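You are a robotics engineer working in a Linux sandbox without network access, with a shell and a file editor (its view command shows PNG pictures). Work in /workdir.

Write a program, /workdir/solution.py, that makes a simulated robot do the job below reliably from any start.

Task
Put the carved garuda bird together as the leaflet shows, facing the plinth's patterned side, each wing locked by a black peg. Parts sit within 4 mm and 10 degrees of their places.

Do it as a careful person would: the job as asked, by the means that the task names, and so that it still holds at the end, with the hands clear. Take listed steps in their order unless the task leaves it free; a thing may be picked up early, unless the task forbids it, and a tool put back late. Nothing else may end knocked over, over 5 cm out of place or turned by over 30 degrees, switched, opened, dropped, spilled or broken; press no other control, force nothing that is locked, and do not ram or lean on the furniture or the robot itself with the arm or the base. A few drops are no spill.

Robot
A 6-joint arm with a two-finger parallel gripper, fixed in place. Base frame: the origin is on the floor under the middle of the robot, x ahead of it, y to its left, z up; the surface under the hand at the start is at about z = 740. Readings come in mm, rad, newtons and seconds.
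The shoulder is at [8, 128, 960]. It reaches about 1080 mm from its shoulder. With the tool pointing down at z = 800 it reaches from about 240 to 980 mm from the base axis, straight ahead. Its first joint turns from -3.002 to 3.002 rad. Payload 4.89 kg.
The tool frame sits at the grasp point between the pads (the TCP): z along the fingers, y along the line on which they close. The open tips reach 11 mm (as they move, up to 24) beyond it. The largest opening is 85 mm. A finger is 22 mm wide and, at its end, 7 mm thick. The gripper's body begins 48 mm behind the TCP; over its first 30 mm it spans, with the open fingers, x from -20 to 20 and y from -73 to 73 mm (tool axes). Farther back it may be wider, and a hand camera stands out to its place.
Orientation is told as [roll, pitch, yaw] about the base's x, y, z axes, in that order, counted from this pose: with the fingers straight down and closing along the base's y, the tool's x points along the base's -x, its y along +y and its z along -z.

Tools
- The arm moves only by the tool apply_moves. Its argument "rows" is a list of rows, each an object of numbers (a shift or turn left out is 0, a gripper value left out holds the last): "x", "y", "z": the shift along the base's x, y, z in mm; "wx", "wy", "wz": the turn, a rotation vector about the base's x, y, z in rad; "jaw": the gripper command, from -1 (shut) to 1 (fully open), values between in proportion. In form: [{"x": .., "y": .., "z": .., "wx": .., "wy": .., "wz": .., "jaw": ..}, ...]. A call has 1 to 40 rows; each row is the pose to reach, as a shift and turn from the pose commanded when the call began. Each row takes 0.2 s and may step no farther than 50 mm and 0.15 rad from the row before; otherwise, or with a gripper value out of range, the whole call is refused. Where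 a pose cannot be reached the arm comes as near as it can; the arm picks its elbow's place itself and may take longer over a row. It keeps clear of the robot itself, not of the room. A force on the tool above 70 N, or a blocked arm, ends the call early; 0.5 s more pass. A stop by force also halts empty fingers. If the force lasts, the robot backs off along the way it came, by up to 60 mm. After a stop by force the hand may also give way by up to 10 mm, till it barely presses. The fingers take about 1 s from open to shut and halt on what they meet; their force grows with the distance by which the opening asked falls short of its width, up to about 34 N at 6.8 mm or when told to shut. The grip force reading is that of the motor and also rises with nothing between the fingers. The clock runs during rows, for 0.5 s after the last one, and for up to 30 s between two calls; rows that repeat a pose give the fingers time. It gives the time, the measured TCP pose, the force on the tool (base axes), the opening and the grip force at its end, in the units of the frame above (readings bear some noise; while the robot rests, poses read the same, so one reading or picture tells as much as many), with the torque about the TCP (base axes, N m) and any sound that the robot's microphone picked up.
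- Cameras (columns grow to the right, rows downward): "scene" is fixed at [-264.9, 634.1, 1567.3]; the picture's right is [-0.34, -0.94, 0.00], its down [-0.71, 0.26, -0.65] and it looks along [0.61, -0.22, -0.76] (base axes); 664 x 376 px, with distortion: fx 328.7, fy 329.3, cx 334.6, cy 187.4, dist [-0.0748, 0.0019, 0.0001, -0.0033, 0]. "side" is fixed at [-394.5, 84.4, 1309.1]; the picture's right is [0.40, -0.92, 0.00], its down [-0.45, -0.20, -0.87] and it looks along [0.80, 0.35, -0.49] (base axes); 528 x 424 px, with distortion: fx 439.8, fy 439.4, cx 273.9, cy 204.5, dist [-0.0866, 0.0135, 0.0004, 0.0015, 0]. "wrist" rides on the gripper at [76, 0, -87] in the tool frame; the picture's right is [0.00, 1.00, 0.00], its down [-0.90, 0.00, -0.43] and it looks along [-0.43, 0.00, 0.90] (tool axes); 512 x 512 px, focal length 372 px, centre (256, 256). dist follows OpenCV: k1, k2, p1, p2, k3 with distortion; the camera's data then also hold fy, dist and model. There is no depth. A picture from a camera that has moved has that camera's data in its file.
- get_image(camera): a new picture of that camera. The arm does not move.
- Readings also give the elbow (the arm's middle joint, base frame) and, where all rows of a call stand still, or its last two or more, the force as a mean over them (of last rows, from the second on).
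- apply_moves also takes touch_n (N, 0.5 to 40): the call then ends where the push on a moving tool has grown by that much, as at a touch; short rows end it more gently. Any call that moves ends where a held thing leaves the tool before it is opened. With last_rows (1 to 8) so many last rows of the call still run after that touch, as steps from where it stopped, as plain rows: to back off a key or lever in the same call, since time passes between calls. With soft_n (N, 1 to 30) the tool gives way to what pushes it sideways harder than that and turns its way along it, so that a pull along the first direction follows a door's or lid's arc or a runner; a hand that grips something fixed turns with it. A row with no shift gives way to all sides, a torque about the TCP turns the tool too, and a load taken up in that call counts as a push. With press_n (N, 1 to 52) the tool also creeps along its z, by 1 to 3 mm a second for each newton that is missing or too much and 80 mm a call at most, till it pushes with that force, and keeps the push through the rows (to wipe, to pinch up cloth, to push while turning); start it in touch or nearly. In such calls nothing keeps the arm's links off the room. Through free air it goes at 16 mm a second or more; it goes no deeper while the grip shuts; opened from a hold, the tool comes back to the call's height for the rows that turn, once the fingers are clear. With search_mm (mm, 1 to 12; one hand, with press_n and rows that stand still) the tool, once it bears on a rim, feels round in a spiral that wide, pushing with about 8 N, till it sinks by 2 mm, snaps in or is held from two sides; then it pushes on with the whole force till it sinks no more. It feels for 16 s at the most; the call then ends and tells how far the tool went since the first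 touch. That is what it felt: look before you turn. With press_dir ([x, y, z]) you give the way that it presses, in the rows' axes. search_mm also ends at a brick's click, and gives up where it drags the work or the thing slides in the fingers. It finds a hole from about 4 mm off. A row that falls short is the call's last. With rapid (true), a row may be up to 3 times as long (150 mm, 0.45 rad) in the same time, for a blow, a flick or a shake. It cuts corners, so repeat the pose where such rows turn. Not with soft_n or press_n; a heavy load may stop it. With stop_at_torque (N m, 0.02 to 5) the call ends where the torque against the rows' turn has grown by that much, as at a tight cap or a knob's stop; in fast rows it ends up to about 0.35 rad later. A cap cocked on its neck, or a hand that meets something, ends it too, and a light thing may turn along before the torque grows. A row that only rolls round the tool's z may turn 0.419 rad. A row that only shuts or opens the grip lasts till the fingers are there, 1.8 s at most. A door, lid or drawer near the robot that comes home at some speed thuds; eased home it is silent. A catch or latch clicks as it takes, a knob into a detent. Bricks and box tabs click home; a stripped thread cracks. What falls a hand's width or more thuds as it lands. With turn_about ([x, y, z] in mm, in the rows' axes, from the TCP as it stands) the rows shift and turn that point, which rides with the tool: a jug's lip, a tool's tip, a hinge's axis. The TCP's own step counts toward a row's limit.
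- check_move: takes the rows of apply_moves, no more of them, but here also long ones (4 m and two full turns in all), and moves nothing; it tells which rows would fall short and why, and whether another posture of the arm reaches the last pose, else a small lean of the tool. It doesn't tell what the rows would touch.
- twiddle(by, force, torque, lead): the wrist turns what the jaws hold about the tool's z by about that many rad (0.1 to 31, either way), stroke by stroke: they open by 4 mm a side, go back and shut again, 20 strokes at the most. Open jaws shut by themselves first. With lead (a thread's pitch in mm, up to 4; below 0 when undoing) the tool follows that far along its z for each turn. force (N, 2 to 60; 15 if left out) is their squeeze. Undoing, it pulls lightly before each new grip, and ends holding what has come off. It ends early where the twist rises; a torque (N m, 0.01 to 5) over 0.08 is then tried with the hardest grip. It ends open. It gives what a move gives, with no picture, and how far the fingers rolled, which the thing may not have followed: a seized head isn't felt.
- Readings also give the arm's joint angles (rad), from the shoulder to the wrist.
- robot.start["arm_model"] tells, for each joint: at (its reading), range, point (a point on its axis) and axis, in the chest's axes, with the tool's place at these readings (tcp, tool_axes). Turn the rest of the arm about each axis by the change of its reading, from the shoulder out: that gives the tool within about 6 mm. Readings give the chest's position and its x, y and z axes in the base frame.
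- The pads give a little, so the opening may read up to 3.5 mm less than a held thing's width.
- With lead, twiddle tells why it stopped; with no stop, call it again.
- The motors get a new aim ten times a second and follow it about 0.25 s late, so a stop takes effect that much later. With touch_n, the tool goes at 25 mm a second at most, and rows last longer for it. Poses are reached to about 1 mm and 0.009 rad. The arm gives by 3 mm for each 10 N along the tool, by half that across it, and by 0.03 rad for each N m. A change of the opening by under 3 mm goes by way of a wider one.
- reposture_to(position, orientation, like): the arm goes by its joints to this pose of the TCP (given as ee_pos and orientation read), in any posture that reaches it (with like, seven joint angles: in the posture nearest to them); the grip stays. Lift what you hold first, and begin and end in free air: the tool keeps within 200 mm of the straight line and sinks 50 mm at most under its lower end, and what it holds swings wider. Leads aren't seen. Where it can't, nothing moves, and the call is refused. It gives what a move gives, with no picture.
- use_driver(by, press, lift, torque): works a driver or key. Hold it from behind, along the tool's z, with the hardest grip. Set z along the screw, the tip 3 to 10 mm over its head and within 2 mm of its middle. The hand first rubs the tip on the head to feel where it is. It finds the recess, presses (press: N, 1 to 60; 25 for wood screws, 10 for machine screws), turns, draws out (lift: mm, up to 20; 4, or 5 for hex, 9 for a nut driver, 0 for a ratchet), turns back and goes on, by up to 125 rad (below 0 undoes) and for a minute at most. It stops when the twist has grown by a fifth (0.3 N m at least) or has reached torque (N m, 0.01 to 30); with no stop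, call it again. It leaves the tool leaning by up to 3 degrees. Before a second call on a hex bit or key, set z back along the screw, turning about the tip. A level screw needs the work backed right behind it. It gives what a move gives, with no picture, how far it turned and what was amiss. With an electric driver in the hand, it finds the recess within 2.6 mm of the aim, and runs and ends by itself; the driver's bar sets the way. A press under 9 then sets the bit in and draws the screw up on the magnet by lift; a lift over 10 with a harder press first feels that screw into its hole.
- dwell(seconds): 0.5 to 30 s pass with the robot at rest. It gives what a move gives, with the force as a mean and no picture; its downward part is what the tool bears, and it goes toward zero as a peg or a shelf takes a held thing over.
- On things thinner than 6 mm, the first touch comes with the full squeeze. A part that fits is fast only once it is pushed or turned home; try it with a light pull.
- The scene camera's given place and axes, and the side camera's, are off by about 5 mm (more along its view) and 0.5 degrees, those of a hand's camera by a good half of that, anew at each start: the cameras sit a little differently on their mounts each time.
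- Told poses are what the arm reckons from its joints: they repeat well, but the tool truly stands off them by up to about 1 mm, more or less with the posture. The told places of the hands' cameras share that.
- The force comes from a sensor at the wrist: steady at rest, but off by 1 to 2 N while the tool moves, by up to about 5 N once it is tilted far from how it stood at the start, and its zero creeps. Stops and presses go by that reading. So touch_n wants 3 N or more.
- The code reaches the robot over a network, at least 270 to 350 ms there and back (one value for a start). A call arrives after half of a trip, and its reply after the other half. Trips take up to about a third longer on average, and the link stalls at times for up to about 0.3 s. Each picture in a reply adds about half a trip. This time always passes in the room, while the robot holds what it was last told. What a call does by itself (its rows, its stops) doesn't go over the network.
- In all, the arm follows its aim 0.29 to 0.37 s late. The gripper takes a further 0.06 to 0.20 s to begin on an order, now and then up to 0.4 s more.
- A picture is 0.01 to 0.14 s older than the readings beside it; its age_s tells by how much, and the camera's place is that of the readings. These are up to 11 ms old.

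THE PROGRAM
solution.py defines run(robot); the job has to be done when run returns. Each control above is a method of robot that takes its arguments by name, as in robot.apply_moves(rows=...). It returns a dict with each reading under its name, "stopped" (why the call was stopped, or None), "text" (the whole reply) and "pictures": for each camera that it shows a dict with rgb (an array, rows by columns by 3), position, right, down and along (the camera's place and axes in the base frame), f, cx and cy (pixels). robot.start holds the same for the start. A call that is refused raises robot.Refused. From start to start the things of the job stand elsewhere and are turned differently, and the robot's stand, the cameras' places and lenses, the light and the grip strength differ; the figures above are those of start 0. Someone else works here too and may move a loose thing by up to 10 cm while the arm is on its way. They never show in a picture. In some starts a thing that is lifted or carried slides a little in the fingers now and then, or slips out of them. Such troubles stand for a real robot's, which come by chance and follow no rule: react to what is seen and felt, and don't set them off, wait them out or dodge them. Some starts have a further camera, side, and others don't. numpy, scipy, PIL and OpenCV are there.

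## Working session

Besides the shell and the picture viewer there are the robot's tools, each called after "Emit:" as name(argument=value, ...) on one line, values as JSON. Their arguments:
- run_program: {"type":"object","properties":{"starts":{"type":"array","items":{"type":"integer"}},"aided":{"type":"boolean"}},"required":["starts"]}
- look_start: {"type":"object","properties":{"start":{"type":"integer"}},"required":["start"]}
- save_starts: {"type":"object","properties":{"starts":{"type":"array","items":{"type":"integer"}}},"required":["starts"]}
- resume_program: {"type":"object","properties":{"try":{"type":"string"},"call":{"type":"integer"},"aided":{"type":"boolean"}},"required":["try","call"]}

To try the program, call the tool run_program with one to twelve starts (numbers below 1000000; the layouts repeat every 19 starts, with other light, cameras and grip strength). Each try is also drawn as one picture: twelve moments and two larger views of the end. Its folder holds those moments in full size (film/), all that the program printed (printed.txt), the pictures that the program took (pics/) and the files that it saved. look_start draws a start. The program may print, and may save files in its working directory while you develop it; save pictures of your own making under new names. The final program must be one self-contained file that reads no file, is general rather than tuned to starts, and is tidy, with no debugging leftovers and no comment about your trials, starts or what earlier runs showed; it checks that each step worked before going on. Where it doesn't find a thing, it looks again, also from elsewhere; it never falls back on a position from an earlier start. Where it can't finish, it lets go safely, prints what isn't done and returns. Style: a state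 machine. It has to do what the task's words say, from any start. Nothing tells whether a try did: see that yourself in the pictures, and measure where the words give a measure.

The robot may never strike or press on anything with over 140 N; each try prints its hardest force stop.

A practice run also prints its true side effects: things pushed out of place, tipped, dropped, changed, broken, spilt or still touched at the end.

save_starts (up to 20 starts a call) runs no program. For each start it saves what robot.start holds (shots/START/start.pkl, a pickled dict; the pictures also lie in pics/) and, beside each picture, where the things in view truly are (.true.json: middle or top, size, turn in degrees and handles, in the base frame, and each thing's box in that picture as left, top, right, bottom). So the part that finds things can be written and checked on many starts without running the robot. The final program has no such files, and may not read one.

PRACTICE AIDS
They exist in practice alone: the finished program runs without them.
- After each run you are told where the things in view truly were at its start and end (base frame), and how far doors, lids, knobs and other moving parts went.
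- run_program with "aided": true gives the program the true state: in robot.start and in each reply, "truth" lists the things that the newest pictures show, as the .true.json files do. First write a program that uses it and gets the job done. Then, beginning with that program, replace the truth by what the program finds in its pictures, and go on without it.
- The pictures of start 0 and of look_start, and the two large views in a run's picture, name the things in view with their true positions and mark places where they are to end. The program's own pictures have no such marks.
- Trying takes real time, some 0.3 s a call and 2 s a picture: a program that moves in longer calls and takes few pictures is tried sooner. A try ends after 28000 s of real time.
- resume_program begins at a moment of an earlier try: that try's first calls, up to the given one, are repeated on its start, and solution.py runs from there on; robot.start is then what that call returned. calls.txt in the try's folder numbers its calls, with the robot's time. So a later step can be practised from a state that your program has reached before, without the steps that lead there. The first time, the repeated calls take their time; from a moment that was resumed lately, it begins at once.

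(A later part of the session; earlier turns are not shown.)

```bash
cd /workdir && mkdir -p tmp && python3 -c "
import pickle,numpy as np,cv2
ims=[]
for s in range(19):
    d=pickle.load(open(f'shots/{s}/start.pkl','rb'))
    print(s,d['ee_pos'],d['orientation'],d['joint angles'],d['chest position'],list(d['pictures']),d['pictures']['scene']['position'],d['pictures']['scene']['rgb'].shape,d['pictures']['side']['position'],d['pictures']['wrist']['f'])
    im=d['pictures']['scene']['rgb'][:,:,::-1].copy()
    cv2.putText(im,str(s),(10,30),0,1,(0,0,255),2)
    ims.append(im)
ims.append(ims[0]*0)
for k in range(0,20,6):
    g=ims[k:k+6]
    while len(g)<6:g.append(ims[0]*0)
    cv2.imwrite(f'tmp/sc{k//6}.png',np.vstack([np.hstack(g[i:i+2]) for i in (0,2,4)]))
"
python3 -c "
import json
for s in range(19):
    T={}
    print('---',s)
    for t in json.load(open(f'/workdir/shots/{s}/pics/000_scene.true.json'))['things']:
        print('  ',t['name'],t['centre'],t['size'],t['yaw'],t['tilt'],t['foot_top_z'],[k for k in t if k not in('name','centre','size','yaw','tilt','foot_top_z','box')])
"
```

```text
0 [507.1, 326.2, 1019.3] [0.0, 0.002, 0.0] [0.386, 0.15, 0.0, 1.73, 1.878, 1.569, 0.386] [0.2, -0.0, 959.9] ['scene', 'wrist', 'side'] [-264.9  634.1 1567.3] (376, 664, 3) [-394.5   84.4 1309.1] 372.2
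1 [527.9, 263.4, 1039.7] [0.0, -0.002, 0.0] [0.26, 0.096, 0.0, 1.737, 1.834, 1.571, 0.26] [-0.1, 0.1, 960.1] ['scene', 'wrist', 'side'] [-277.8  151.  1369.7] (376, 664, 3) [-216.4  756.7 1370.6] 372.2
2 [440.0, 237.4, 1012.7] [0.0, 0.0, 0.0] [0.255, -0.101, 0.0, 2.005, 1.902, 1.571, 0.255] [0.1, 0.0, 960.1] ['scene', 'wrist', 'side'] [-295.9  289.8 1570.8] (376, 664, 3) [-915.7  195.5 1993.7] 372.2
3 [338.5, 290.8, 1084.0] [0.0, 0.002, 0.0] [0.468, -0.26, 0.0, 1.944, 1.682, 1.571, 0.468] [-0.0, -0.0, 960.1] ['scene', 'wrist', 'side'] [ 764.4  -86.5 1648.3] (376, 664, 3) [-239.7  324.9 1389.4] 372.2
4 [24.2, 557.8, 994.5] [0.0, 0.0, 0.0] [1.393, 0.182, 0.0, 1.758, 1.939, 1.571, 1.393] [-0.1, 0.0, 960.0] ['scene', 'wrist', 'side'] [ 573.  -221.  1527.1] (376, 664, 3) [-710.4  -11.  1605.9] 372.2
5 [560.2, 11.9, 1023.3] [0.0, 0.0, 0.0] [-0.248, 0.021, 0.0, 1.859, 1.88, 1.571, -0.246] [-0.1, -0.1, 960.2] ['scene', 'wrist', 'side'] [-331.1  263.8 1458.6] (376, 664, 3) [-471.7  986.5 1660.7] 372.2
6 [313.5, 555.7, 988.7] [0.0, -0.002, 0.0] [0.922, 0.305, 0.0, 1.618, 1.923, 1.571, 0.922] [-0.0, -0.1, 960.0] ['scene', 'wrist', 'side'] [-278.7  166.6 1391.8] (376, 664, 3) [-983.8  497.9 1763.6] 372.2
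7 [537.6, 42.9, 1061.3] [0.0, 0.0, 0.0] [-0.194, -0.056, 0.0, 1.834, 1.778, 1.571, -0.194] [0.0, -0.0, 959.9] ['scene', 'wrist', 'side'] [-520.5  267.4 1376.5] (376, 664, 3) [-397.8  884.8 1384. ] 372.2
8 [125.3, 546.2, 1081.2] [0.0, 0.0, 0.0] [1.206, 0.108, 0.0, 1.614, 1.723, 1.571, 1.206] [0.1, 0.0, 959.9] ['scene', 'wrist', 'side'] [ 815.8 -228.4 1563.8] (376, 664, 3) [ 916.6  655.9 1563.6] 372.2
9 [538.9, 207.2, 988.2] [0.0, 0.0, 0.0] [0.148, 0.101, 0.0, 1.869, 1.972, 1.571, 0.148] [0.2, 0.1, 959.9] ['scene', 'wrist', 'side'] [-290.1  180.3 1370.9] (376, 664, 3) [1022.3  653.8 1632.1] 372.2
10 [513.4, -151.7, 1005.2] [0.0, 0.0, 0.0] [-0.607, -0.019, 0.0, 1.948, 1.93, 1.571, -0.607] [0.3, 0.0, 959.9] ['scene', 'wrist', 'side'] [ 126.8  555.5 1968.1] (376, 664, 3) [ 571.2 -610.8 1682.1] 372.2
11 [442.0, 406.3, 999.3] [0.0, 0.0, 0.0] [0.574, 0.176, 0.0, 1.754, 1.929, 1.571, 0.572] [0.0, -0.1, 960.1] ['scene', 'wrist', 'side'] [ -22.4  804.8 1466.2] (376, 664, 3) [-415.1  239.7 1681. ] 372.2
12 [245.0, 498.0, 986.6] [0.0, 0.0, 0.0] [0.96, 0.126, 0.0, 1.847, 1.972, 1.571, 0.96] [-0.0, -0.1, 960.1] ['scene', 'wrist', 'side'] [ 892.   -69.8 1693.1] (376, 664, 3) [1032.8  560.4 1693.1] 372.2
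13 [51.1, 546.8, 1058.3] [0.0, -0.001, 0.0] [1.34, 0.11, 0.0, 1.672, 1.782, 1.571, 1.34] [-0.1, 0.1, 960.2] ['scene', 'wrist', 'side'] [ 752.7 -165.1 1498.2] (376, 664, 3) [-314.3  930.6 1498.1] 372.2
14 [486.5, -88.3, 1069.9] [0.0, 0.0, 0.0] [-0.517, -0.169, 0.0, 1.913, 1.744, 1.571, -0.517] [-0.0, 0.1, 959.9] ['scene', 'wrist', 'side'] [ -99.3  471.9 1487.1] (376, 664, 3) [1043.8 -166.6 1590.9] 372.2
15 [553.4, 85.5, 997.1] [0.0, 0.0, 0.0] [-0.099, 0.044, 0.0, 1.908, 1.951, 1.571, -0.099] [0.0, 0.1, 959.9] ['scene', 'wrist', 'side'] [-237.1  341.9 1518. ] (376, 664, 3) [ 869.3 -113.5 1657.1] 372.2
16 [537.0, 158.9, 999.4] [0.0, 0.0, 0.007] [0.052, 0.045, 0.0, 1.899, 1.944, 1.571, 0.045] [0.0, -0.1, 960.1] ['scene', 'wrist', 'side'] [-299.6  410.  1450.6] (376, 664, 3) [-989.   379.9 1766. ] 372.2
17 [54.5, 530.7, 1032.1] [0.0, 0.0, 0.0] [1.326, 0.087, 0.0, 1.766, 1.854, 1.571, 1.326] [-0.0, 0.2, 959.9] ['scene', 'wrist', 'side'] [ 806.1  -35.4 1623.4] (376, 664, 3) [-693.1  303.8 1615.4] 372.2
18 [266.9, 487.3, 985.6] [0.0, -0.002, 0.0] [0.913, 0.122, 0.0, 1.854, 1.977, 1.571, 0.913] [-0.0, -0.0, 960.0] ['scene', 'wrist', 'side'] [ 846.4  -20.5 1674.9] (376, 664, 3) [  73.9  846.7 1675. ] 372.2
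--- 0
   bird plinth [429.0, 527.0, 754.0] [170.0, 120.0, 28.0] 5.0 0 [740.0, 768.0] []
   carved bird body [327.0, 385.0, 768.0] [56.0, 92.0, 56.0] -81.0 0 [740.0, 796.0] []
   bird leg [234.0, 418.0, 780.0] [22.0, 40.0, 81.0] -96.0 0 [740.0, 821.0] []
   carved wing [719.0, 493.0, 793.0] [127.0, 12.0, 98.0] 171.0 0 [744.0, 842.0] []
   black locking peg [-22.0, 587.0, 745.0] [12.0, 12.0, 47.0] 113.0 83 [735.0, 755.0] []
   bird leg [159.0, 390.0, 780.0] [22.0, 40.0, 81.0] -64.0 0 [740.0, 821.0] []
   carved wing [802.0, 383.0, 793.0] [127.0, 12.0, 98.0] -9.0 0 [744.0, 842.0] []
   black locking peg [72.0, 391.0, 746.0] [12.0, 12.0, 47.0] -102.0 90 [740.0, 752.0] []
   fan-shaped tail [654.0, 402.0, 807.0] [76.0, 7.0, 110.0] -9.0 0 [752.0, 862.0] []
   bird neck [512.0, 304.0, 768.0] [25.0, 25.0, 56.0] -33.0 0 [740.0, 796.0] []
   beaked bird head [523.0, 379.0, 756.0] [34.0, 60.0, 32.0] -151.0 0 [740.0, 772.0] []
   red crest [198.0, 520.0, 773.0] [42.0, 7.0, 45.0] -33.0 0 [751.0, 796.0] []
   wing holder [751.0, 437.0, 753.0] [250.0, 150.0, 26.0] -9.0 0 [740.0, 766.0] []
--- 1
   bird plinth [512.0, 446.0, 754.0] [170.0, 120.0, 28.0] -9.0 0 [740.0, 768.0] []
   carved bird body [328.0, 321.0, 768.0] [56.0, 92.0, 56.0] 6.0 0 [740.0, 796.0] []
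   bird leg [228.0, 375.0, 780.0] [22.0, 40.0, 81.0] 68.0 0 [740.0, 821.0] []
   carved wing [755.0, 419.0, 793.0] [127.0, 12.0, 98.0] -169.0 0 [744.0, 842.0] []
   black locking peg [64.0, 456.0, 746.0] [12.0, 12.0, 47.0] -82.0 90 [739.0, 753.0] []
   bird leg [206.0, 637.0, 780.0] [22.0, 40.0, 81.0] -106.0 0 [740.0, 821.0] []
   carved wing [870.0, 344.0, 793.0] [127.0, 12.0, 98.0] 11.0 0 [744.0, 842.0] []
   black locking peg [163.0, 352.0, 746.0] [12.0, 12.0, 47.0] -61.0 90 [740.0, 752.0] []
   fan-shaped tail [724.0, 312.0, 807.0] [76.0, 7.0, 110.0] 11.0 0 [752.0, 862.0] []
   bird neck [116.0, 612.0, 768.0] [25.0, 25.0, 56.0] 126.0 0 [740.0, 796.0] []
   beaked bird head [452.0, 279.0, 756.0] [34.0, 60.0, 32.0] 85.0 0 [740.0, 772.0] []
   red crest [334.0, 447.0, 773.0] [42.0, 7.0, 45.0] -6.0 0 [751.0, 796.0] []
   wing holder [803.0, 377.0, 753.0] [250.0, 150.0, 26.0] 11.0 0 [740.0, 766.0] []
--- 2
   bird plinth [462.0, 542.0, 754.0] [170.0, 120.0, 28.0] 6.0 0 [740.0, 768.0] []
   carved bird body [343.0, 406.0, 768.0] [56.0, 92.0, 56.0] 115.0 0 [740.0, 796.0] []
   bird leg [207.0, 667.0, 780.0] [22.0, 40.0, 81.0] -90.0 0 [740.0, 821.0] []
   carved wing [730.0, 505.0, 793.0] [127.0, 12.0, 98.0] 174.0 0 [744.0, 842.0] []
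   black locking peg [7.0, 461.0, 746.0] [12.0, 12.0, 47.0] -173.0 90 [740.0, 752.0] []
   bird leg [68.0, 711.0, 780.0] [22.0, 40.0, 81.0] -129.0 0 [740.0, 821.0] []
   carved wing [819.0, 401.0, 793.0] [127.0, 12.0, 98.0] -6.0 0 [744.0, 842.0] []
   black locking peg [281.0, 631.0, 746.0] [12.0, 12.0, 47.0] -121.0 90 [740.0, 752.0] []
   fan-shaped tail [670.0, 411.0, 807.0] [76.0, 7.0, 110.0] -6.0 0 [752.0, 862.0] []
   bird neck [147.0, 363.0, 768.0] [25.0, 25.0, 56.0] 162.0 0 [740.0, 796.0] []
   beaked bird head [568.0, 342.0, 756.0] [34.0, 60.0, 32.0] 68.0 0 [740.0, 772.0] []
   red crest [252.0, 505.0, 773.0] [42.0, 7.0, 45.0] -6.0 0 [751.0, 796.0] []
--- 3
   bird plinth [582.0, 461.0, 754.0] [170.0, 120.0, 28.0] -3.0 0 [740.0, 768.0] []
   carved bird body [394.0, 314.0, 768.0] [56.0, 92.0, 56.0] 1.0 0 [740.0, 796.0] []
   bird leg [232.0, 678.0, 780.0] [22.0, 40.0, 81.0] 23.0 0 [740.0, 821.0] []
   carved wing [800.0, 367.0, 793.0] [127.0, 12.0, 98.0] -160.0 0 [744.0, 842.0] []
   black locking peg [156.0, 411.0, 746.0] [12.0, 12.0, 47.0] -19.0 90 [740.0, 752.0] []
   bird leg [352.0, 613.0, 780.0] [22.0, 40.0, 81.0] 88.0 0 [740.0, 821.0] []
   carved wing [925.0, 311.0, 793.0] [127.0, 12.0, 98.0] 20.0 0 [744.0, 842.0] []
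   black locking peg [223.0, 316.0, 746.0] [12.0, 12.0, 47.0] -3.0 90 [740.0, 752.0] []
   fan-shaped tail [786.0, 255.0, 807.0] [76.0, 7.0, 110.0] 20.0 0 [752.0, 862.0] []
   bird neck [458.0, 370.0, 768.0] [25.0, 25.0, 56.0] -39.0 0 [740.0, 796.0] []
   beaked bird head [618.0, 260.0, 756.0] [34.0, 60.0, 32.0] 11.0 0 [740.0, 772.0] []
   red crest [392.0, 432.0, 773.0] [42.0, 7.0, 45.0] -9.0 0 [751.0, 796.0] []
   leg holder [325.0, 486.0, 751.0] [220.0, 145.0, 22.0] -9.0 0 [740.0, 762.0] []
--- 4
   bird plinth [370.0, 517.0, 754.0] [170.0, 120.0, 28.0] -9.0 0 [740.0, 768.0] []
   carved bird body [287.0, 373.0, 768.0] [56.0, 92.0, 56.0] 66.0 0 [740.0, 796.0] []
   bird leg [-17.0, 601.0, 780.0] [22.0, 40.0, 81.0] 170.0 0 [740.0, 821.0] []
   carved wing [637.0, 501.0, 793.0] [127.0, 12.0, 98.0] -179.0 0 [744.0, 842.0] []
   black locking peg [-85.0, 650.0, 746.0] [12.0, 12.0, 47.0] -109.0 90 [740.0, 752.0] []
   bird leg [32.0, 372.0, 780.0] [22.0, 40.0, 81.0] -16.0 0 [740.0, 821.0] []
   carved wing [738.0, 408.0, 793.0] [127.0, 12.0, 98.0] 1.0 0 [744.0, 842.0] []
   black locking peg [-18.0, 439.0, 746.0] [12.0, 12.0, 47.0] -76.0 90 [740.0, 752.0] []
   fan-shaped tail [589.0, 400.0, 807.0] [76.0, 7.0, 110.0] 1.0 0 [752.0, 862.0] []
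   bird neck [178.0, 359.0, 768.0] [25.0, 25.0, 56.0] -53.0 0 [740.0, 796.0] []
   beaked bird head [396.0, 324.0, 756.0] [34.0, 60.0, 32.0] 63.0 0 [740.0, 772.0] []
   red crest [185.0, 453.0, 773.0] [42.0, 7.0, 45.0] -27.0 0 [751.0, 796.0] []
   leg holder [137.0, 525.0, 751.0] [220.0, 145.0, 22.0] -27.0 0 [740.0, 762.0] []
   bird leaflet [365.0, 714.0, 873.0] [420.0, 193.0, 265.0] -23.0 0 [740.0, 1005.0] []
--- 5
   bird plinth [405.0, 482.0, 754.0] [170.0, 120.0, 28.0] -9.0 0 [740.0, 768.0] []
   carved bird body [315.0, 354.0, 768.0] [56.0, 92.0, 56.0] -119.0 0 [740.0, 796.0] []
   bird leg [47.0, 404.0, 780.0] [22.0, 40.0, 81.0] -88.0 0 [740.0, 821.0] []
   carved wing [658.0, 470.0, 793.0] [127.0, 12.0, 98.0] -165.0 0 [744.0, 842.0] []
   black locking peg [99.0, 716.0, 746.0] [12.0, 12.0, 47.0] 36.0 90 [740.0, 752.0] []
   bird leg [85.0, 346.0, 780.0] [22.0, 40.0, 81.0] 135.0 0 [740.0, 821.0] []
   carved wing [778.0, 405.0, 793.0] [127.0, 12.0, 98.0] 15.0 0 [744.0, 842.0] []
   black locking peg [247.0, 595.0, 746.0] [12.0, 12.0, 47.0] -85.0 90 [740.0, 752.0] []
   fan-shaped tail [636.0, 360.0, 807.0] [76.0, 7.0, 110.0] 15.0 0 [752.0, 862.0] []
   bird neck [431.0, 316.0, 768.0] [25.0, 25.0, 56.0] -127.0 0 [740.0, 796.0] []
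   beaked bird head [546.0, 288.0, 756.0] [34.0, 60.0, 32.0] -130.0 0 [740.0, 772.0] []
   red crest [224.0, 424.0, 773.0] [42.0, 7.0, 45.0] -23.0 0 [751.0, 796.0] []
--- 6
   bird plinth [511.0, 517.0, 754.0] [170.0, 120.0, 28.0] -9.0 0 [740.0, 768.0] []
   carved bird body [384.0, 359.0, 768.0] [56.0, 92.0, 56.0] 83.0 0 [740.0, 796.0] []
   bird leg [99.0, 687.0, 780.0] [22.0, 40.0, 81.0] -158.0 0 [740.0, 821.0] []
   carved wing [780.0, 508.0, 793.0] [127.0, 12.0, 98.0] 155.0 0 [744.0, 842.0] []
   black locking peg [182.0, 778.0, 746.0] [12.0, 12.0, 47.0] -115.0 90 [740.0, 752.0] []
   bird leg [130.0, 447.0, 780.0] [22.0, 40.0, 81.0] -145.0 0 [740.0, 821.0] []
   carved wing [830.0, 380.0, 793.0] [127.0, 12.0, 98.0] -25.0 0 [744.0, 842.0] []
   black locking peg [240.0, 526.0, 767.0] [12.0, 12.0, 47.0] 3.0 0 [744.0, 791.0] []
   fan-shaped tail [692.0, 438.0, 807.0] [76.0, 7.0, 110.0] -25.0 0 [752.0, 862.0] []
   bird neck [362.0, 460.0, 768.0] [25.0, 25.0, 56.0] 16.0 0 [740.0, 796.0] []
   beaked bird head [595.0, 339.0, 756.0] [34.0, 60.0, 32.0] 143.0 0 [740.0, 772.0] []
   red crest [340.0, 531.0, 773.0] [42.0, 7.0, 45.0] 3.0 0 [751.0, 796.0] []
   leg holder [263.0, 569.0, 751.0] [220.0, 145.0, 22.0] 3.0 0 [740.0, 762.0] []
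   bird leaflet [543.0, 789.0, 873.0] [420.0, 193.0, 265.0] -7.0 0 [740.0, 1005.0] []
--- 7
   bird plinth [370.0, 517.0, 754.0] [170.0, 120.0, 28.0] -9.0 0 [740.0, 768.0] []
   carved bird body [249.0, 398.0, 768.0] [56.0, 92.0, 56.0] 58.0 0 [740.0, 796.0] []
   bird leg [-52.0, 445.0, 780.0] [22.0, 40.0, 81.0] 22.0 0 [740.0, 821.0] []
   carved wing [583.0, 496.0, 793.0] [127.0, 12.0, 98.0] -171.0 0 [744.0, 842.0] []
   black locking peg [-45.0, 722.0, 746.0] [12.0, 12.0, 47.0] -106.0 90 [740.0, 752.0] []
   bird leg [9.0, 683.0, 780.0] [22.0, 40.0, 81.0] -134.0 0 [740.0, 821.0] []
   carved wing [696.0, 419.0, 793.0] [127.0, 12.0, 98.0] 9.0 0 [744.0, 842.0] []
   black locking peg [-44.0, 523.0, 746.0] [12.0, 12.0, 47.0] 76.0 90 [740.0, 752.0] []
   fan-shaped tail [549.0, 390.0, 807.0] [76.0, 7.0, 110.0] 9.0 0 [752.0, 862.0] []
   bird neck [160.0, 358.0, 768.0] [25.0, 25.0, 56.0] -92.0 0 [740.0, 796.0] []
   beaked bird head [465.0, 323.0, 756.0] [34.0, 60.0, 32.0] 12.0 0 [740.0, 772.0] []
   red crest [199.0, 515.0, 773.0] [42.0, 7.0, 45.0] 2.0 0 [751.0, 796.0] []
--- 8
   bird plinth [432.0, 392.0, 754.0] [170.0, 120.0, 28.0] 8.0 0 [740.0, 768.0] []
   carved bird body [312.0, 229.0, 768.0] [56.0, 92.0, 56.0] 164.0 0 [740.0, 796.0] []
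   bird leg [404.0, 194.0, 780.0] [22.0, 40.0, 81.0] 109.0 0 [740.0, 821.0] []
   carved wing [715.0, 355.0, 793.0] [127.0, 12.0, 98.0] 179.0 0 [744.0, 842.0] []
   black locking peg [310.0, 488.0, 746.0] [12.0, 12.0, 47.0] -130.0 90 [740.0, 752.0] []
   bird leg [7.0, 337.0, 780.0] [22.0, 40.0, 81.0] -46.0 0 [740.0, 821.0] []
   carved wing [812.0, 258.0, 793.0] [127.0, 12.0, 98.0] -1.0 0 [744.0, 842.0] []
   black locking peg [152.0, 377.0, 767.0] [12.0, 12.0, 47.0] -9.0 0 [744.0, 791.0] []
   fan-shaped tail [662.0, 256.0, 807.0] [76.0, 7.0, 110.0] -1.0 0 [752.0, 862.0] []
   bird neck [240.0, 305.0, 768.0] [25.0, 25.0, 56.0] 142.0 0 [740.0, 796.0] []
   beaked bird head [578.0, 205.0, 756.0] [34.0, 60.0, 32.0] -79.0 0 [740.0, 772.0] []
   red crest [251.0, 361.0, 773.0] [42.0, 7.0, 45.0] -9.0 0 [751.0, 796.0] []
   leg holder [184.0, 415.0, 751.0] [220.0, 145.0, 22.0] -9.0 0 [740.0, 762.0] []
   bird leaflet [486.0, 621.0, 873.0] [420.0, 193.0, 265.0] -15.0 0 [740.0, 1005.0] []
--- 9
   bird plinth [547.0, 411.0, 754.0] [170.0, 120.0, 28.0] -9.0 0 [740.0, 768.0] []
   carved bird body [402.0, 282.0, 768.0] [56.0, 92.0, 56.0] -60.0 0 [740.0, 796.0] []
   bird leg [124.0, 325.0, 780.0] [22.0, 40.0, 81.0] -82.0 0 [740.0, 821.0] []
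   carved wing [820.0, 404.0, 793.0] [127.0, 12.0, 98.0] 163.0 0 [744.0, 842.0] []
   black locking peg [113.0, 492.0, 746.0] [12.0, 12.0, 47.0] 34.0 90 [740.0, 752.0] []
   bird leg [177.0, 290.0, 780.0] [22.0, 40.0, 81.0] -30.0 0 [740.0, 821.0] []
   carved wing [887.0, 285.0, 793.0] [127.0, 12.0, 98.0] -17.0 0 [744.0, 842.0] []
   black locking peg [166.0, 367.0, 746.0] [12.0, 12.0, 47.0] 61.0 90 [740.0, 752.0] []
   fan-shaped tail [742.0, 323.0, 807.0] [76.0, 7.0, 110.0] -17.0 0 [752.0, 862.0] []
   bird neck [588.0, 203.0, 768.0] [25.0, 25.0, 56.0] 32.0 0 [740.0, 796.0] []
   beaked bird head [635.0, 276.0, 756.0] [34.0, 60.0, 32.0] 82.0 0 [740.0, 772.0] []
   red crest [361.0, 445.0, 773.0] [42.0, 7.0, 45.0] 9.0 0 [751.0, 796.0] []
   wing holder [843.0, 345.0, 753.0] [250.0, 150.0, 26.0] -17.0 0 [740.0, 766.0] []
   leg holder [280.0, 475.0, 751.0] [220.0, 145.0, 22.0] 9.0 0 [740.0, 762.0] []
--- 10
   bird plinth [623.0, -45.0, 754.0] [170.0, 120.0, 28.0] -50.0 0 [740.0, 768.0] []
   carved bird body [414.0, -43.0, 768.0] [56.0, 92.0, 56.0] -115.0 0 [740.0, 796.0] []
   bird leg [554.0, 279.0, 780.0] [22.0, 40.0, 81.0] 76.0 0 [740.0, 821.0] []
   carved wing [847.0, -225.0, 793.0] [127.0, 12.0, 98.0] 134.0 0 [744.0, 842.0] []
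   black locking peg [379.0, 202.0, 768.0] [12.0, 12.0, 47.0] 49.0 90 [759.0, 777.0] []
   bird leg [329.0, 332.0, 780.0] [22.0, 40.0, 81.0] -37.0 0 [740.0, 821.0] []
   carved wing [848.0, -362.0, 793.0] [127.0, 12.0, 98.0] -46.0 0 [744.0, 842.0] []
   black locking peg [344.0, 78.0, 746.0] [12.0, 12.0, 47.0] 29.0 90 [740.0, 752.0] []
   fan-shaped tail [740.0, -259.0, 807.0] [76.0, 7.0, 110.0] -46.0 0 [752.0, 862.0] []
   bird neck [303.0, 208.0, 768.0] [25.0, 25.0, 56.0] 48.0 0 [740.0, 796.0] []
   beaked bird head [485.0, -146.0, 756.0] [34.0, 60.0, 32.0] 5.0 0 [740.0, 772.0] []
   red crest [521.0, 77.0, 773.0] [42.0, 7.0, 45.0] -46.0 0 [751.0, 796.0] []
   leg holder [499.0, 161.0, 751.0] [220.0, 145.0, 22.0] -46.0 0 [740.0, 762.0] []
   wing holder [839.0, -288.0, 753.0] [250.0, 150.0, 26.0] -46.0 0 [740.0, 766.0] []
--- 11
   bird plinth [492.0, 356.0, 754.0] [170.0, 120.0, 28.0] 132.0 0 [740.0, 768.0] []
   carved bird body [351.0, 292.0, 768.0] [56.0, 92.0, 56.0] 80.0 0 [740.0, 796.0] []
   bird leg [227.0, 652.0, 780.0] [22.0, 40.0, 81.0] 162.0 0 [740.0, 821.0] []
   carved wing [806.0, 471.0, 793.0] [127.0, 12.0, 98.0] 170.0 0 [744.0, 842.0] []
   black locking peg [277.0, 402.0, 746.0] [12.0, 12.0, 47.0] -90.0 90 [740.0, 752.0] []
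   bird leg [250.0, 340.0, 780.0] [22.0, 40.0, 81.0] -135.0 0 [740.0, 821.0] []
   carved wing [887.0, 360.0, 793.0] [127.0, 12.0, 98.0] -10.0 0 [744.0, 842.0] []
   black locking peg [191.0, 407.0, 746.0] [12.0, 12.0, 47.0] -100.0 90 [740.0, 752.0] []
   fan-shaped tail [739.0, 381.0, 807.0] [76.0, 7.0, 110.0] -10.0 0 [752.0, 862.0] []
   bird neck [420.0, 481.0, 768.0] [25.0, 25.0, 56.0] -87.0 0 [740.0, 796.0] []
   beaked bird head [646.0, 311.0, 756.0] [34.0, 60.0, 32.0] 122.0 0 [740.0, 772.0] []
   red crest [294.0, 487.0, 773.0] [42.0, 7.0, 45.0] 2.0 0 [751.0, 796.0] []
   bird leaflet [555.0, 699.0, 873.0] [420.0, 193.0, 265.0] -10.0 0 [740.0, 1005.0] []
   leg holder [217.0, 527.0, 751.0] [220.0, 145.0, 22.0] 2.0 0 [740.0, 762.0] []
--- 12
   bird plinth [512.0, 376.0, 754.0] [170.0, 120.0, 28.0] -9.0 0 [740.0, 768.0] []
   carved bird body [442.0, 223.0, 768.0] [56.0, 92.0, 56.0] -139.0 0 [740.0, 796.0] []
   bird leg [159.0, 620.0, 780.0] [22.0, 40.0, 81.0] 28.0 0 [740.0, 821.0] []
   carved wing [816.0, 390.0, 793.0] [127.0, 12.0, 98.0] 154.0 0 [744.0, 842.0] []
   black locking peg [100.0, 372.0, 746.0] [12.0, 12.0, 47.0] 32.0 90 [740.0, 752.0] []
   bird leg [381.0, 297.0, 780.0] [22.0, 40.0, 81.0] -81.0 0 [740.0, 821.0] []
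   carved wing [864.0, 262.0, 793.0] [127.0, 12.0, 98.0] -26.0 0 [744.0, 842.0] []
   black locking peg [64.0, 552.0, 746.0] [12.0, 12.0, 47.0] 80.0 90 [737.0, 755.0] []
   fan-shaped tail [727.0, 322.0, 807.0] [76.0, 7.0, 110.0] -26.0 0 [752.0, 862.0] []
   bird neck [256.0, 615.0, 768.0] [25.0, 25.0, 56.0] -28.0 0 [740.0, 796.0] []
   beaked bird head [739.0, 185.0, 756.0] [34.0, 60.0, 32.0] 47.0 0 [740.0, 772.0] []
   red crest [338.0, 376.0, 773.0] [42.0, 7.0, 45.0] -7.0 0 [751.0, 796.0] []
   leg holder [269.0, 427.0, 751.0] [220.0, 145.0, 22.0] -7.0 0 [740.0, 762.0] []
   bird leaflet [570.0, 634.0, 873.0] [420.0, 193.0, 265.0] -14.0 0 [740.0, 1005.0] []
--- 13
   bird plinth [405.0, 552.0, 754.0] [170.0, 120.0, 28.0] -9.0 0 [740.0, 768.0] []
   carved bird body [330.0, 398.0, 768.0] [56.0, 92.0, 56.0] 136.0 0 [740.0, 796.0] []
   bird leg [35.0, 419.0, 780.0] [22.0, 40.0, 81.0] 116.0 0 [740.0, 821.0] []
   carved wing [646.0, 514.0, 793.0] [127.0, 12.0, 98.0] -179.0 0 [744.0, 842.0] []
   black locking peg [-63.0, 756.0, 746.0] [12.0, 12.0, 47.0] -93.0 89 [737.0, 755.0] []
   bird leg [-25.0, 598.0, 780.0] [22.0, 40.0, 81.0] 136.0 0 [740.0, 821.0] []
   carved wing [747.0, 421.0, 793.0] [127.0, 12.0, 98.0] 1.0 0 [744.0, 842.0] []
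   black locking peg [12.0, 497.0, 746.0] [12.0, 12.0, 47.0] -100.0 90 [740.0, 752.0] []
   fan-shaped tail [598.0, 413.0, 807.0] [76.0, 7.0, 110.0] 1.0 0 [752.0, 862.0] []
   bird neck [171.0, 446.0, 751.0] [25.0, 25.0, 56.0] 174.0 97 [733.0, 769.0] []
   beaked bird head [502.0, 371.0, 756.0] [34.0, 60.0, 32.0] -173.0 0 [740.0, 772.0] []
   red crest [232.0, 544.0, 773.0] [42.0, 7.0, 45.0] -13.0 0 [751.0, 796.0] []
   leg holder [168.0, 603.0, 751.0] [220.0, 145.0, 22.0] -13.0 0 [740.0, 762.0] []
--- 14
   bird plinth [577.0, 54.0, 754.0] [170.0, 120.0, 28.0] -54.0 0 [740.0, 768.0] []
   carved bird body [404.0, 8.0, 768.0] [56.0, 92.0, 56.0] -11.0 0 [740.0, 796.0] []
   bird leg [331.0, 94.0, 780.0] [22.0, 40.0, 81.0] 172.0 0 [740.0, 821.0] []
   carved wing [828.0, -120.0, 793.0] [127.0, 12.0, 98.0] 118.0 0 [744.0, 842.0] []
   black locking peg [247.0, 363.0, 746.0] [12.0, 12.0, 47.0] 135.0 90 [740.0, 752.0] []
   bird leg [453.0, 421.0, 780.0] [22.0, 40.0, 81.0] 84.0 0 [740.0, 821.0] []
   carved wing [791.0, -252.0, 793.0] [127.0, 12.0, 98.0] -62.0 0 [744.0, 842.0] []
   black locking peg [560.0, 370.0, 746.0] [12.0, 12.0, 47.0] -133.0 90 [740.0, 752.0] []
   fan-shaped tail [716.0, -122.0, 807.0] [76.0, 7.0, 110.0] -62.0 0 [752.0, 862.0] []
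   bird neck [246.0, 183.0, 768.0] [25.0, 25.0, 56.0] 65.0 0 [740.0, 796.0] []
   beaked bird head [541.0, -113.0, 756.0] [34.0, 60.0, 32.0] -150.0 0 [740.0, 772.0] []
   red crest [462.0, 130.0, 773.0] [42.0, 7.0, 45.0] -47.0 0 [751.0, 796.0] []
   leg holder [442.0, 214.0, 751.0] [220.0, 145.0, 22.0] -47.0 0 [740.0, 762.0] []
--- 15
   bird plinth [480.0, 423.0, 754.0] [170.0, 120.0, 28.0] -31.0 0 [740.0, 768.0] []
   carved bird body [410.0, 283.0, 768.0] [56.0, 92.0, 56.0] 34.0 0 [740.0, 796.0] []
   bird leg [313.0, 309.0, 780.0] [22.0, 40.0, 81.0] 137.0 0 [740.0, 821.0] []
   carved wing [749.0, 365.0, 793.0] [127.0, 12.0, 98.0] -177.0 0 [744.0, 842.0] []
   black locking peg [258.0, 562.0, 746.0] [12.0, 12.0, 47.0] 30.0 90 [740.0, 752.0] []
   bird leg [30.0, 395.0, 780.0] [22.0, 40.0, 81.0] -81.0 0 [740.0, 821.0] []
   carved wing [852.0, 275.0, 793.0] [127.0, 12.0, 98.0] 3.0 0 [744.0, 842.0] []
   black locking peg [227.0, 628.0, 746.0] [12.0, 12.0, 47.0] 153.0 90 [740.0, 752.0] []
   fan-shaped tail [703.0, 262.0, 807.0] [76.0, 7.0, 110.0] 3.0 0 [752.0, 862.0] []
   bird neck [294.0, 593.0, 768.0] [25.0, 25.0, 56.0] -143.0 0 [740.0, 796.0] []
   beaked bird head [588.0, 225.0, 756.0] [34.0, 60.0, 32.0] -173.0 0 [740.0, 772.0] []
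   red crest [274.0, 402.0, 773.0] [42.0, 7.0, 45.0] -10.0 0 [751.0, 796.0] []
   wing holder [791.0, 317.0, 753.0] [250.0, 150.0, 26.0] 3.0 0 [740.0, 766.0] []
--- 16
   bird plinth [441.0, 517.0, 754.0] [170.0, 120.0, 28.0] -9.0 0 [740.0, 768.0] []
   carved bird body [272.0, 367.0, 768.0] [56.0, 92.0, 56.0] -23.0 0 [740.0, 796.0] []
   bird leg [94.0, 403.0, 780.0] [22.0, 40.0, 81.0] -105.0 0 [740.0, 821.0] []
   carved wing [644.0, 491.0, 793.0] [127.0, 12.0, 98.0] -175.0 0 [744.0, 842.0] []
   black locking peg [31.0, 558.0, 759.0] [12.0, 12.0, 47.0] -9.0 39 [736.0, 782.0] []
   bird leg [230.0, 713.0, 753.0] [22.0, 40.0, 81.0] -23.0 86 [730.0, 775.0] []
   carved wing [750.0, 404.0, 793.0] [127.0, 12.0, 98.0] 5.0 0 [744.0, 842.0] []
   black locking peg [25.0, 465.0, 746.0] [12.0, 12.0, 47.0] -13.0 90 [740.0, 752.0] []
   fan-shaped tail [601.0, 387.0, 807.0] [76.0, 7.0, 110.0] 5.0 0 [752.0, 862.0] []
   bird neck [161.0, 753.0, 768.0] [25.0, 25.0, 56.0] -25.0 0 [740.0, 796.0] []
   beaked bird head [463.0, 316.0, 756.0] [34.0, 60.0, 32.0] 61.0 0 [740.0, 772.0] []
   red crest [222.0, 545.0, 773.0] [42.0, 7.0, 45.0] -9.0 0 [751.0, 796.0] []
   wing holder [687.0, 444.0, 753.0] [250.0, 150.0, 26.0] 5.0 0 [740.0, 766.0] []
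--- 17
   bird plinth [370.0, 446.0, 754.0] [170.0, 120.0, 28.0] -9.0 0 [740.0, 768.0] []
   carved bird body [199.0, 319.0, 768.0] [56.0, 92.0, 56.0] 37.0 0 [740.0, 796.0] []
   bird leg [121.0, 299.0, 780.0] [22.0, 40.0, 81.0] 65.0 0 [740.0, 821.0] []
   carved wing [657.0, 417.0, 793.0] [127.0, 12.0, 98.0] 178.0 0 [744.0, 842.0] []
   black locking peg [17.0, 350.0, 746.0] [12.0, 12.0, 47.0] -73.0 90 [740.0, 752.0] []
   bird leg [76.0, 650.0, 780.0] [22.0, 40.0, 81.0] 92.0 0 [740.0, 821.0] []
   carved wing [752.0, 318.0, 793.0] [127.0, 12.0, 98.0] -2.0 0 [744.0, 842.0] []
   black locking peg [-44.0, 474.0, 745.0] [12.0, 12.0, 47.0] -62.0 83 [735.0, 755.0] []
   fan-shaped tail [602.0, 319.0, 807.0] [76.0, 7.0, 110.0] -2.0 0 [752.0, 862.0] []
   bird neck [234.0, 388.0, 768.0] [25.0, 25.0, 56.0] -170.0 0 [740.0, 796.0] []
   beaked bird head [418.0, 264.0, 756.0] [34.0, 60.0, 32.0] 25.0 0 [740.0, 772.0] []
   red crest [169.0, 460.0, 773.0] [42.0, 7.0, 45.0] -17.0 0 [751.0, 796.0] []
   leg holder [110.0, 523.0, 751.0] [220.0, 145.0, 22.0] -17.0 0 [740.0, 762.0] []
--- 18
   bird plinth [412.0, 512.0, 754.0] [170.0, 120.0, 28.0] 8.0 0 [740.0, 768.0] []
   carved bird body [329.0, 306.0, 768.0] [56.0, 92.0, 56.0] 166.0 0 [740.0, 796.0] []
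   bird leg [180.0, 395.0, 780.0] [22.0, 40.0, 81.0] 109.0 0 [740.0, 821.0] []
   carved wing [683.0, 449.0, 793.0] [127.0, 12.0, 98.0] -176.0 0 [744.0, 842.0] []
   black locking peg [-35.0, 570.0, 746.0] [12.0, 12.0, 47.0] -64.0 90 [740.0, 752.0] []
   bird leg [135.0, 337.0, 780.0] [22.0, 40.0, 81.0] -127.0 0 [740.0, 821.0] []
   carved wing [789.0, 362.0, 793.0] [127.0, 12.0, 98.0] 4.0 0 [744.0, 842.0] []
   black locking peg [104.0, 413.0, 746.0] [12.0, 12.0, 47.0] -140.0 90 [740.0, 752.0] []
   fan-shaped tail [641.0, 346.0, 807.0] [76.0, 7.0, 110.0] 4.0 0 [752.0, 862.0] []
   bird neck [22.0, 372.0, 768.0] [25.0, 25.0, 56.0] 52.0 0 [740.0, 796.0] []
   beaked bird head [571.0, 276.0, 756.0] [34.0, 60.0, 32.0] -107.0 0 [740.0, 772.0] []
   red crest [213.0, 437.0, 773.0] [42.0, 7.0, 45.0] -27.0 0 [751.0, 796.0] []
   leg holder [166.0, 510.0, 751.0] [220.0, 145.0, 22.0] -27.0 0 [740.0, 762.0] []
   bird leaflet [479.0, 725.0, 873.0] [420.0, 193.0, 265.0] 3.0 0 [740.0, 1005.0] []
```

View /workdir/tmp/sc0.png

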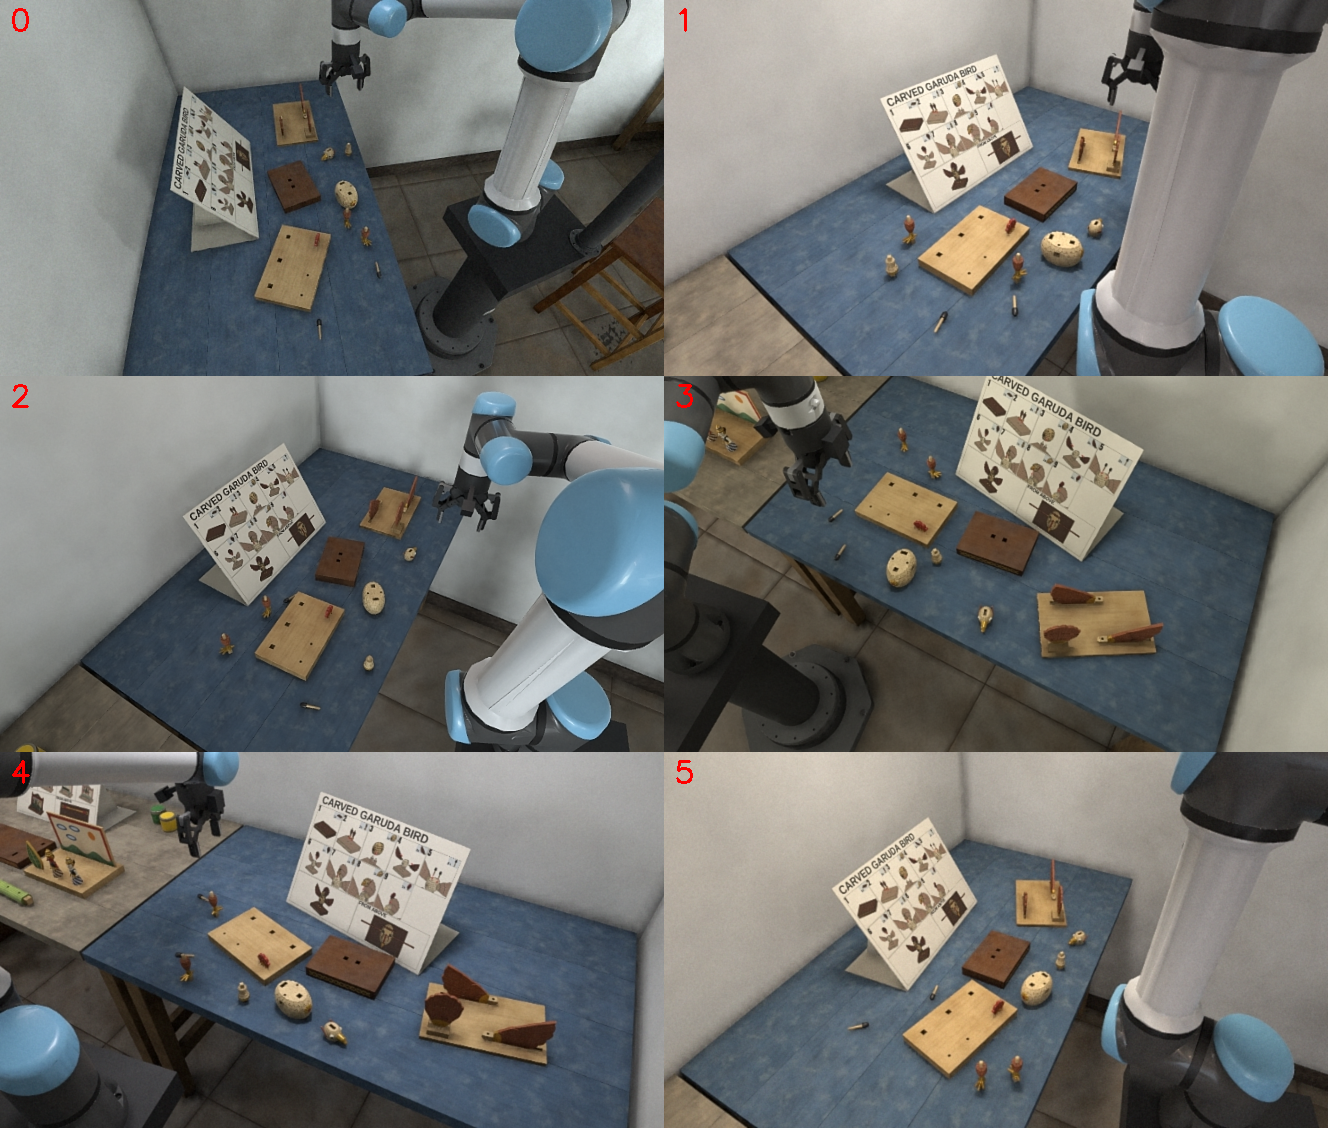

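View /workdir/tmp/sc1.png

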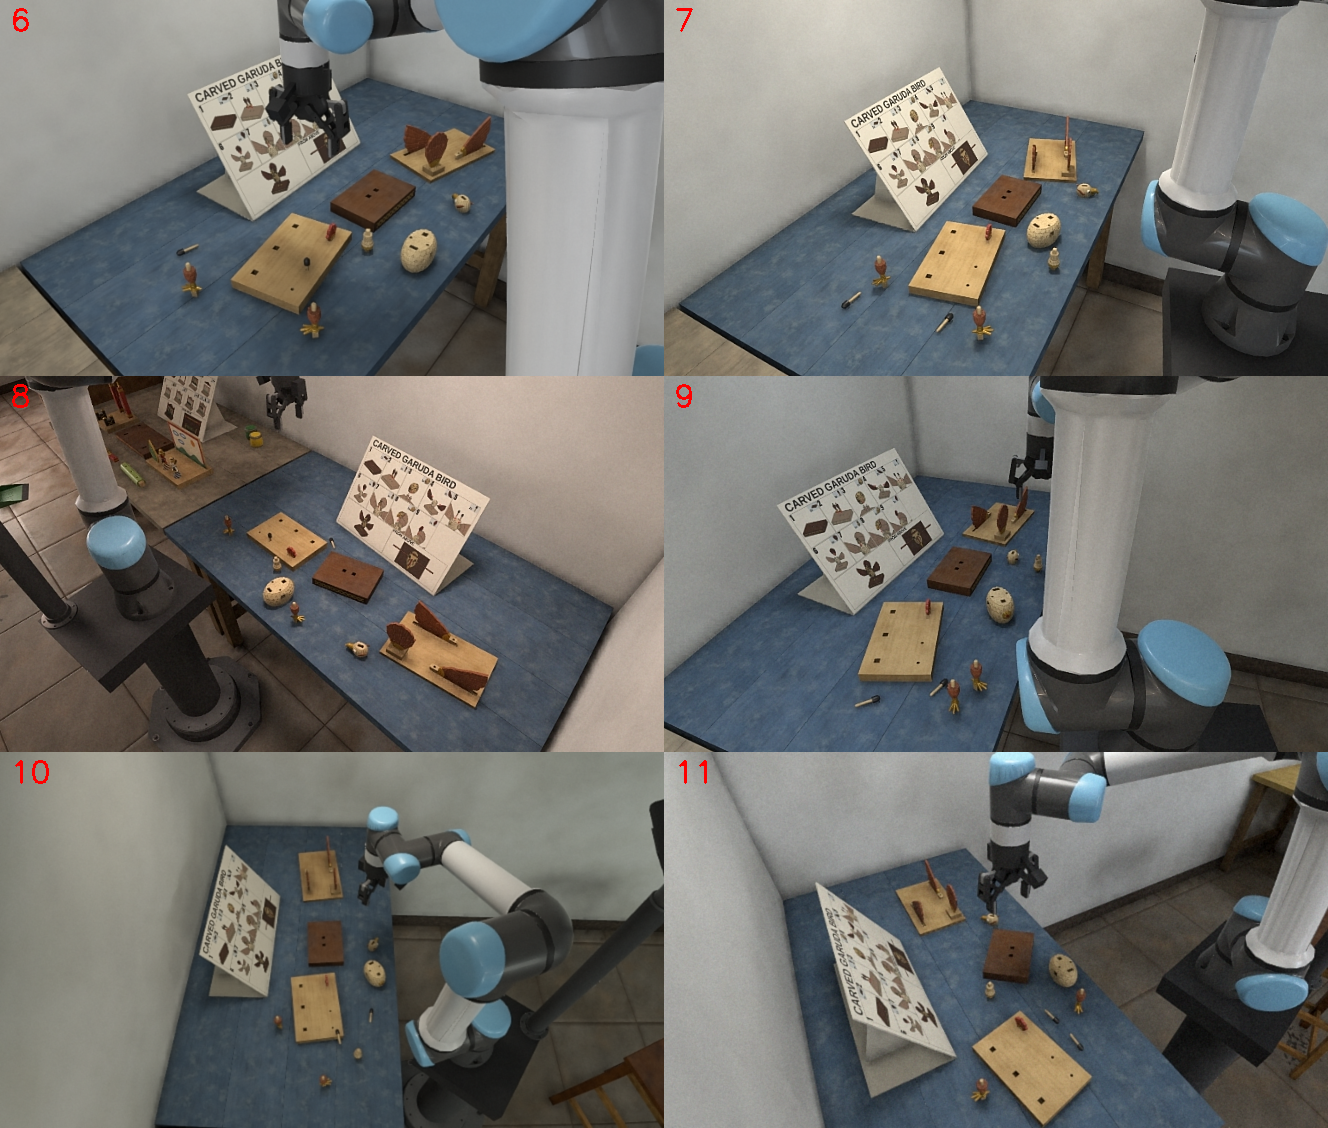

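View /workdir/tmp/sc2.png

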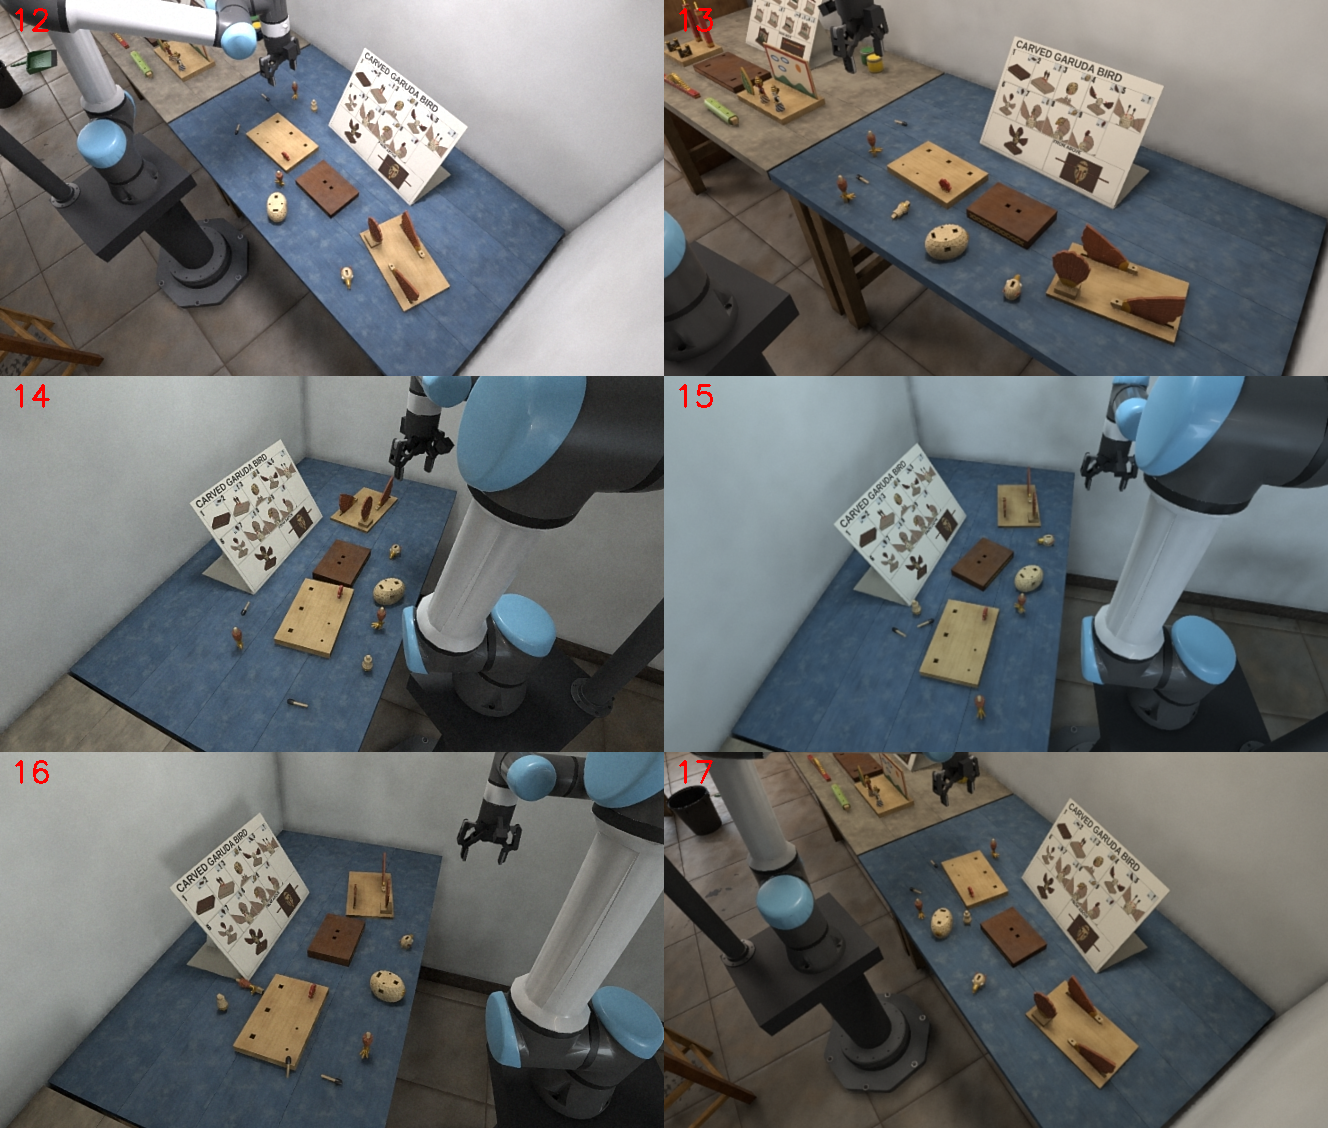

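```bash
mkdir -p /workdir/dev && cd /workdir && cat > dev/base0.py <<'EOF'
import os, pickle, time, json
import numpy as np, cv2
from scipy.spatial.transform import Rotation as Rot
R0 = np.diag([-1., 1., -1.])
def rz(a): return Rot.from_rotvec([0,0,a]).as_matrix()
def ry(a): return Rot.from_rotvec([0,a,0]).as_matrix()
def rx(a): return Rot.from_rotvec([a,0,0]).as_matrix()
def rv(R): return Rot.from_matrix(R).as_rotvec()
CAM_P=np.array([76.,0,-87.]); 
CAM_R=np.array([[0,1,0],[-0.9036,0,-0.4283],[-0.4283,0,0.9036]]).T
class Arm:
    def __init__(s, robot):
        s.r=robot; s.last=robot.start
        s.p,s.R=s.pose(); s.n=0; s.truth={}
        s.note(robot.start)
    def note(s,o):
        s.last=o
    def pose(s,o=None):
        o=o or s.last
        return np.array(o['ee_pos'],float), Rot.from_euler('xyz',o['orientation']).as_matrix()@R0
    def rows(s,p,R,jaw=None,step=45,astep=0.14,hold=0):
        d=np.asarray(p,float)-s.p; w=rv(R@s.R.T)
        n=max(1,int(np.ceil(max(np.linalg.norm(d)/step,np.linalg.norm(w)/astep))))
        rows=[]
        for i in list(range(1,n+1))+[n]*hold:
            r=dict(zip(('x','y','z','wx','wy','wz'),map(float,np.r_[d,w]*i/n)))
            if jaw is not None: r['jaw']=float(jaw)
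            rows.append(r)
        return rows
    def go(s,p,R=None,jaw=None,step=45,astep=0.14,hold=0,**kw):
        R=s.R if R is None else R
        while True:
            rows=s.rows(p,R,jaw,step,astep,hold)
            part=rows[:40]
            o=s.r.apply_moves(rows=part,**kw); s.note(o)
            l=part[-1]
            s.p=s.p+[l['x'],l['y'],l['z']]; s.R=Rot.from_rotvec([l['wx'],l['wy'],l['wz']]).as_matrix()@s.R
            if o['stopped']:
                print('STOP',o['stopped']); s.p,s.R=s.pose(); return o
            if len(rows)<=40: return o
    def look(s,target,dist,az,el):
        "camera looks toward azimuth az, el below horizon"
        al=np.array([np.cos(az)*np.cos(el),np.sin(az)*np.cos(el),-np.sin(el)])
        right=np.array([-np.sin(az),np.cos(az),0]); down=np.cross(al,right)
        R=np.c_[right,down,al]@CAM_R.T
        R=Rot.from_matrix(R).as_matrix()
        c=np.asarray(target)-al*dist
        return c-R@CAM_P,R
    def snap(s,name,cam='wrist'):
        o=s.r.get_image(camera=cam)
        pickle.dump(dict(o,last={k:v for k,v in s.last.items() if k!='pictures'}),open(f'{name}.pkl','wb'))
        return o
EOF
cat dev/base0.py - > solution.py <<'EOF'
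def run(robot):
    print(os.getcwd(), os.cpu_count(), [m for m in dir(robot) if not m.startswith('_')])
    print(robot.start['truth'])
    a=Arm(robot)
    c=np.array([365,714,873.]); yaw=np.radians(-23)
    Rl=rz(yaw)
    a.go([200,450,1050],rz(yaw+np.pi/2)@R0)
    print({k:v for k,v in a.last.items() if k not in('pictures','truth')}, list(a.last['pictures']))
    i=0
    for dz in (70,0,-70):
      for dx in ((-140,0,140) if dz else (140,0,-140)):
        t=c+Rl@[dx,-20+dz*0.55,dz]
        p,R=a.look(t,200,yaw+np.pi/2,np.radians(30))
        t0=time.time()
        a.go(p,R)
        t1=time.time()
        o=a.snap(f'leaf{i}'); i+=1
        print(p,a.pose()[0],a.last['clock'],t1-t0,time.time()-t1,list(o))
    print(o['text'])
EOF
```

```text
(no output)
```

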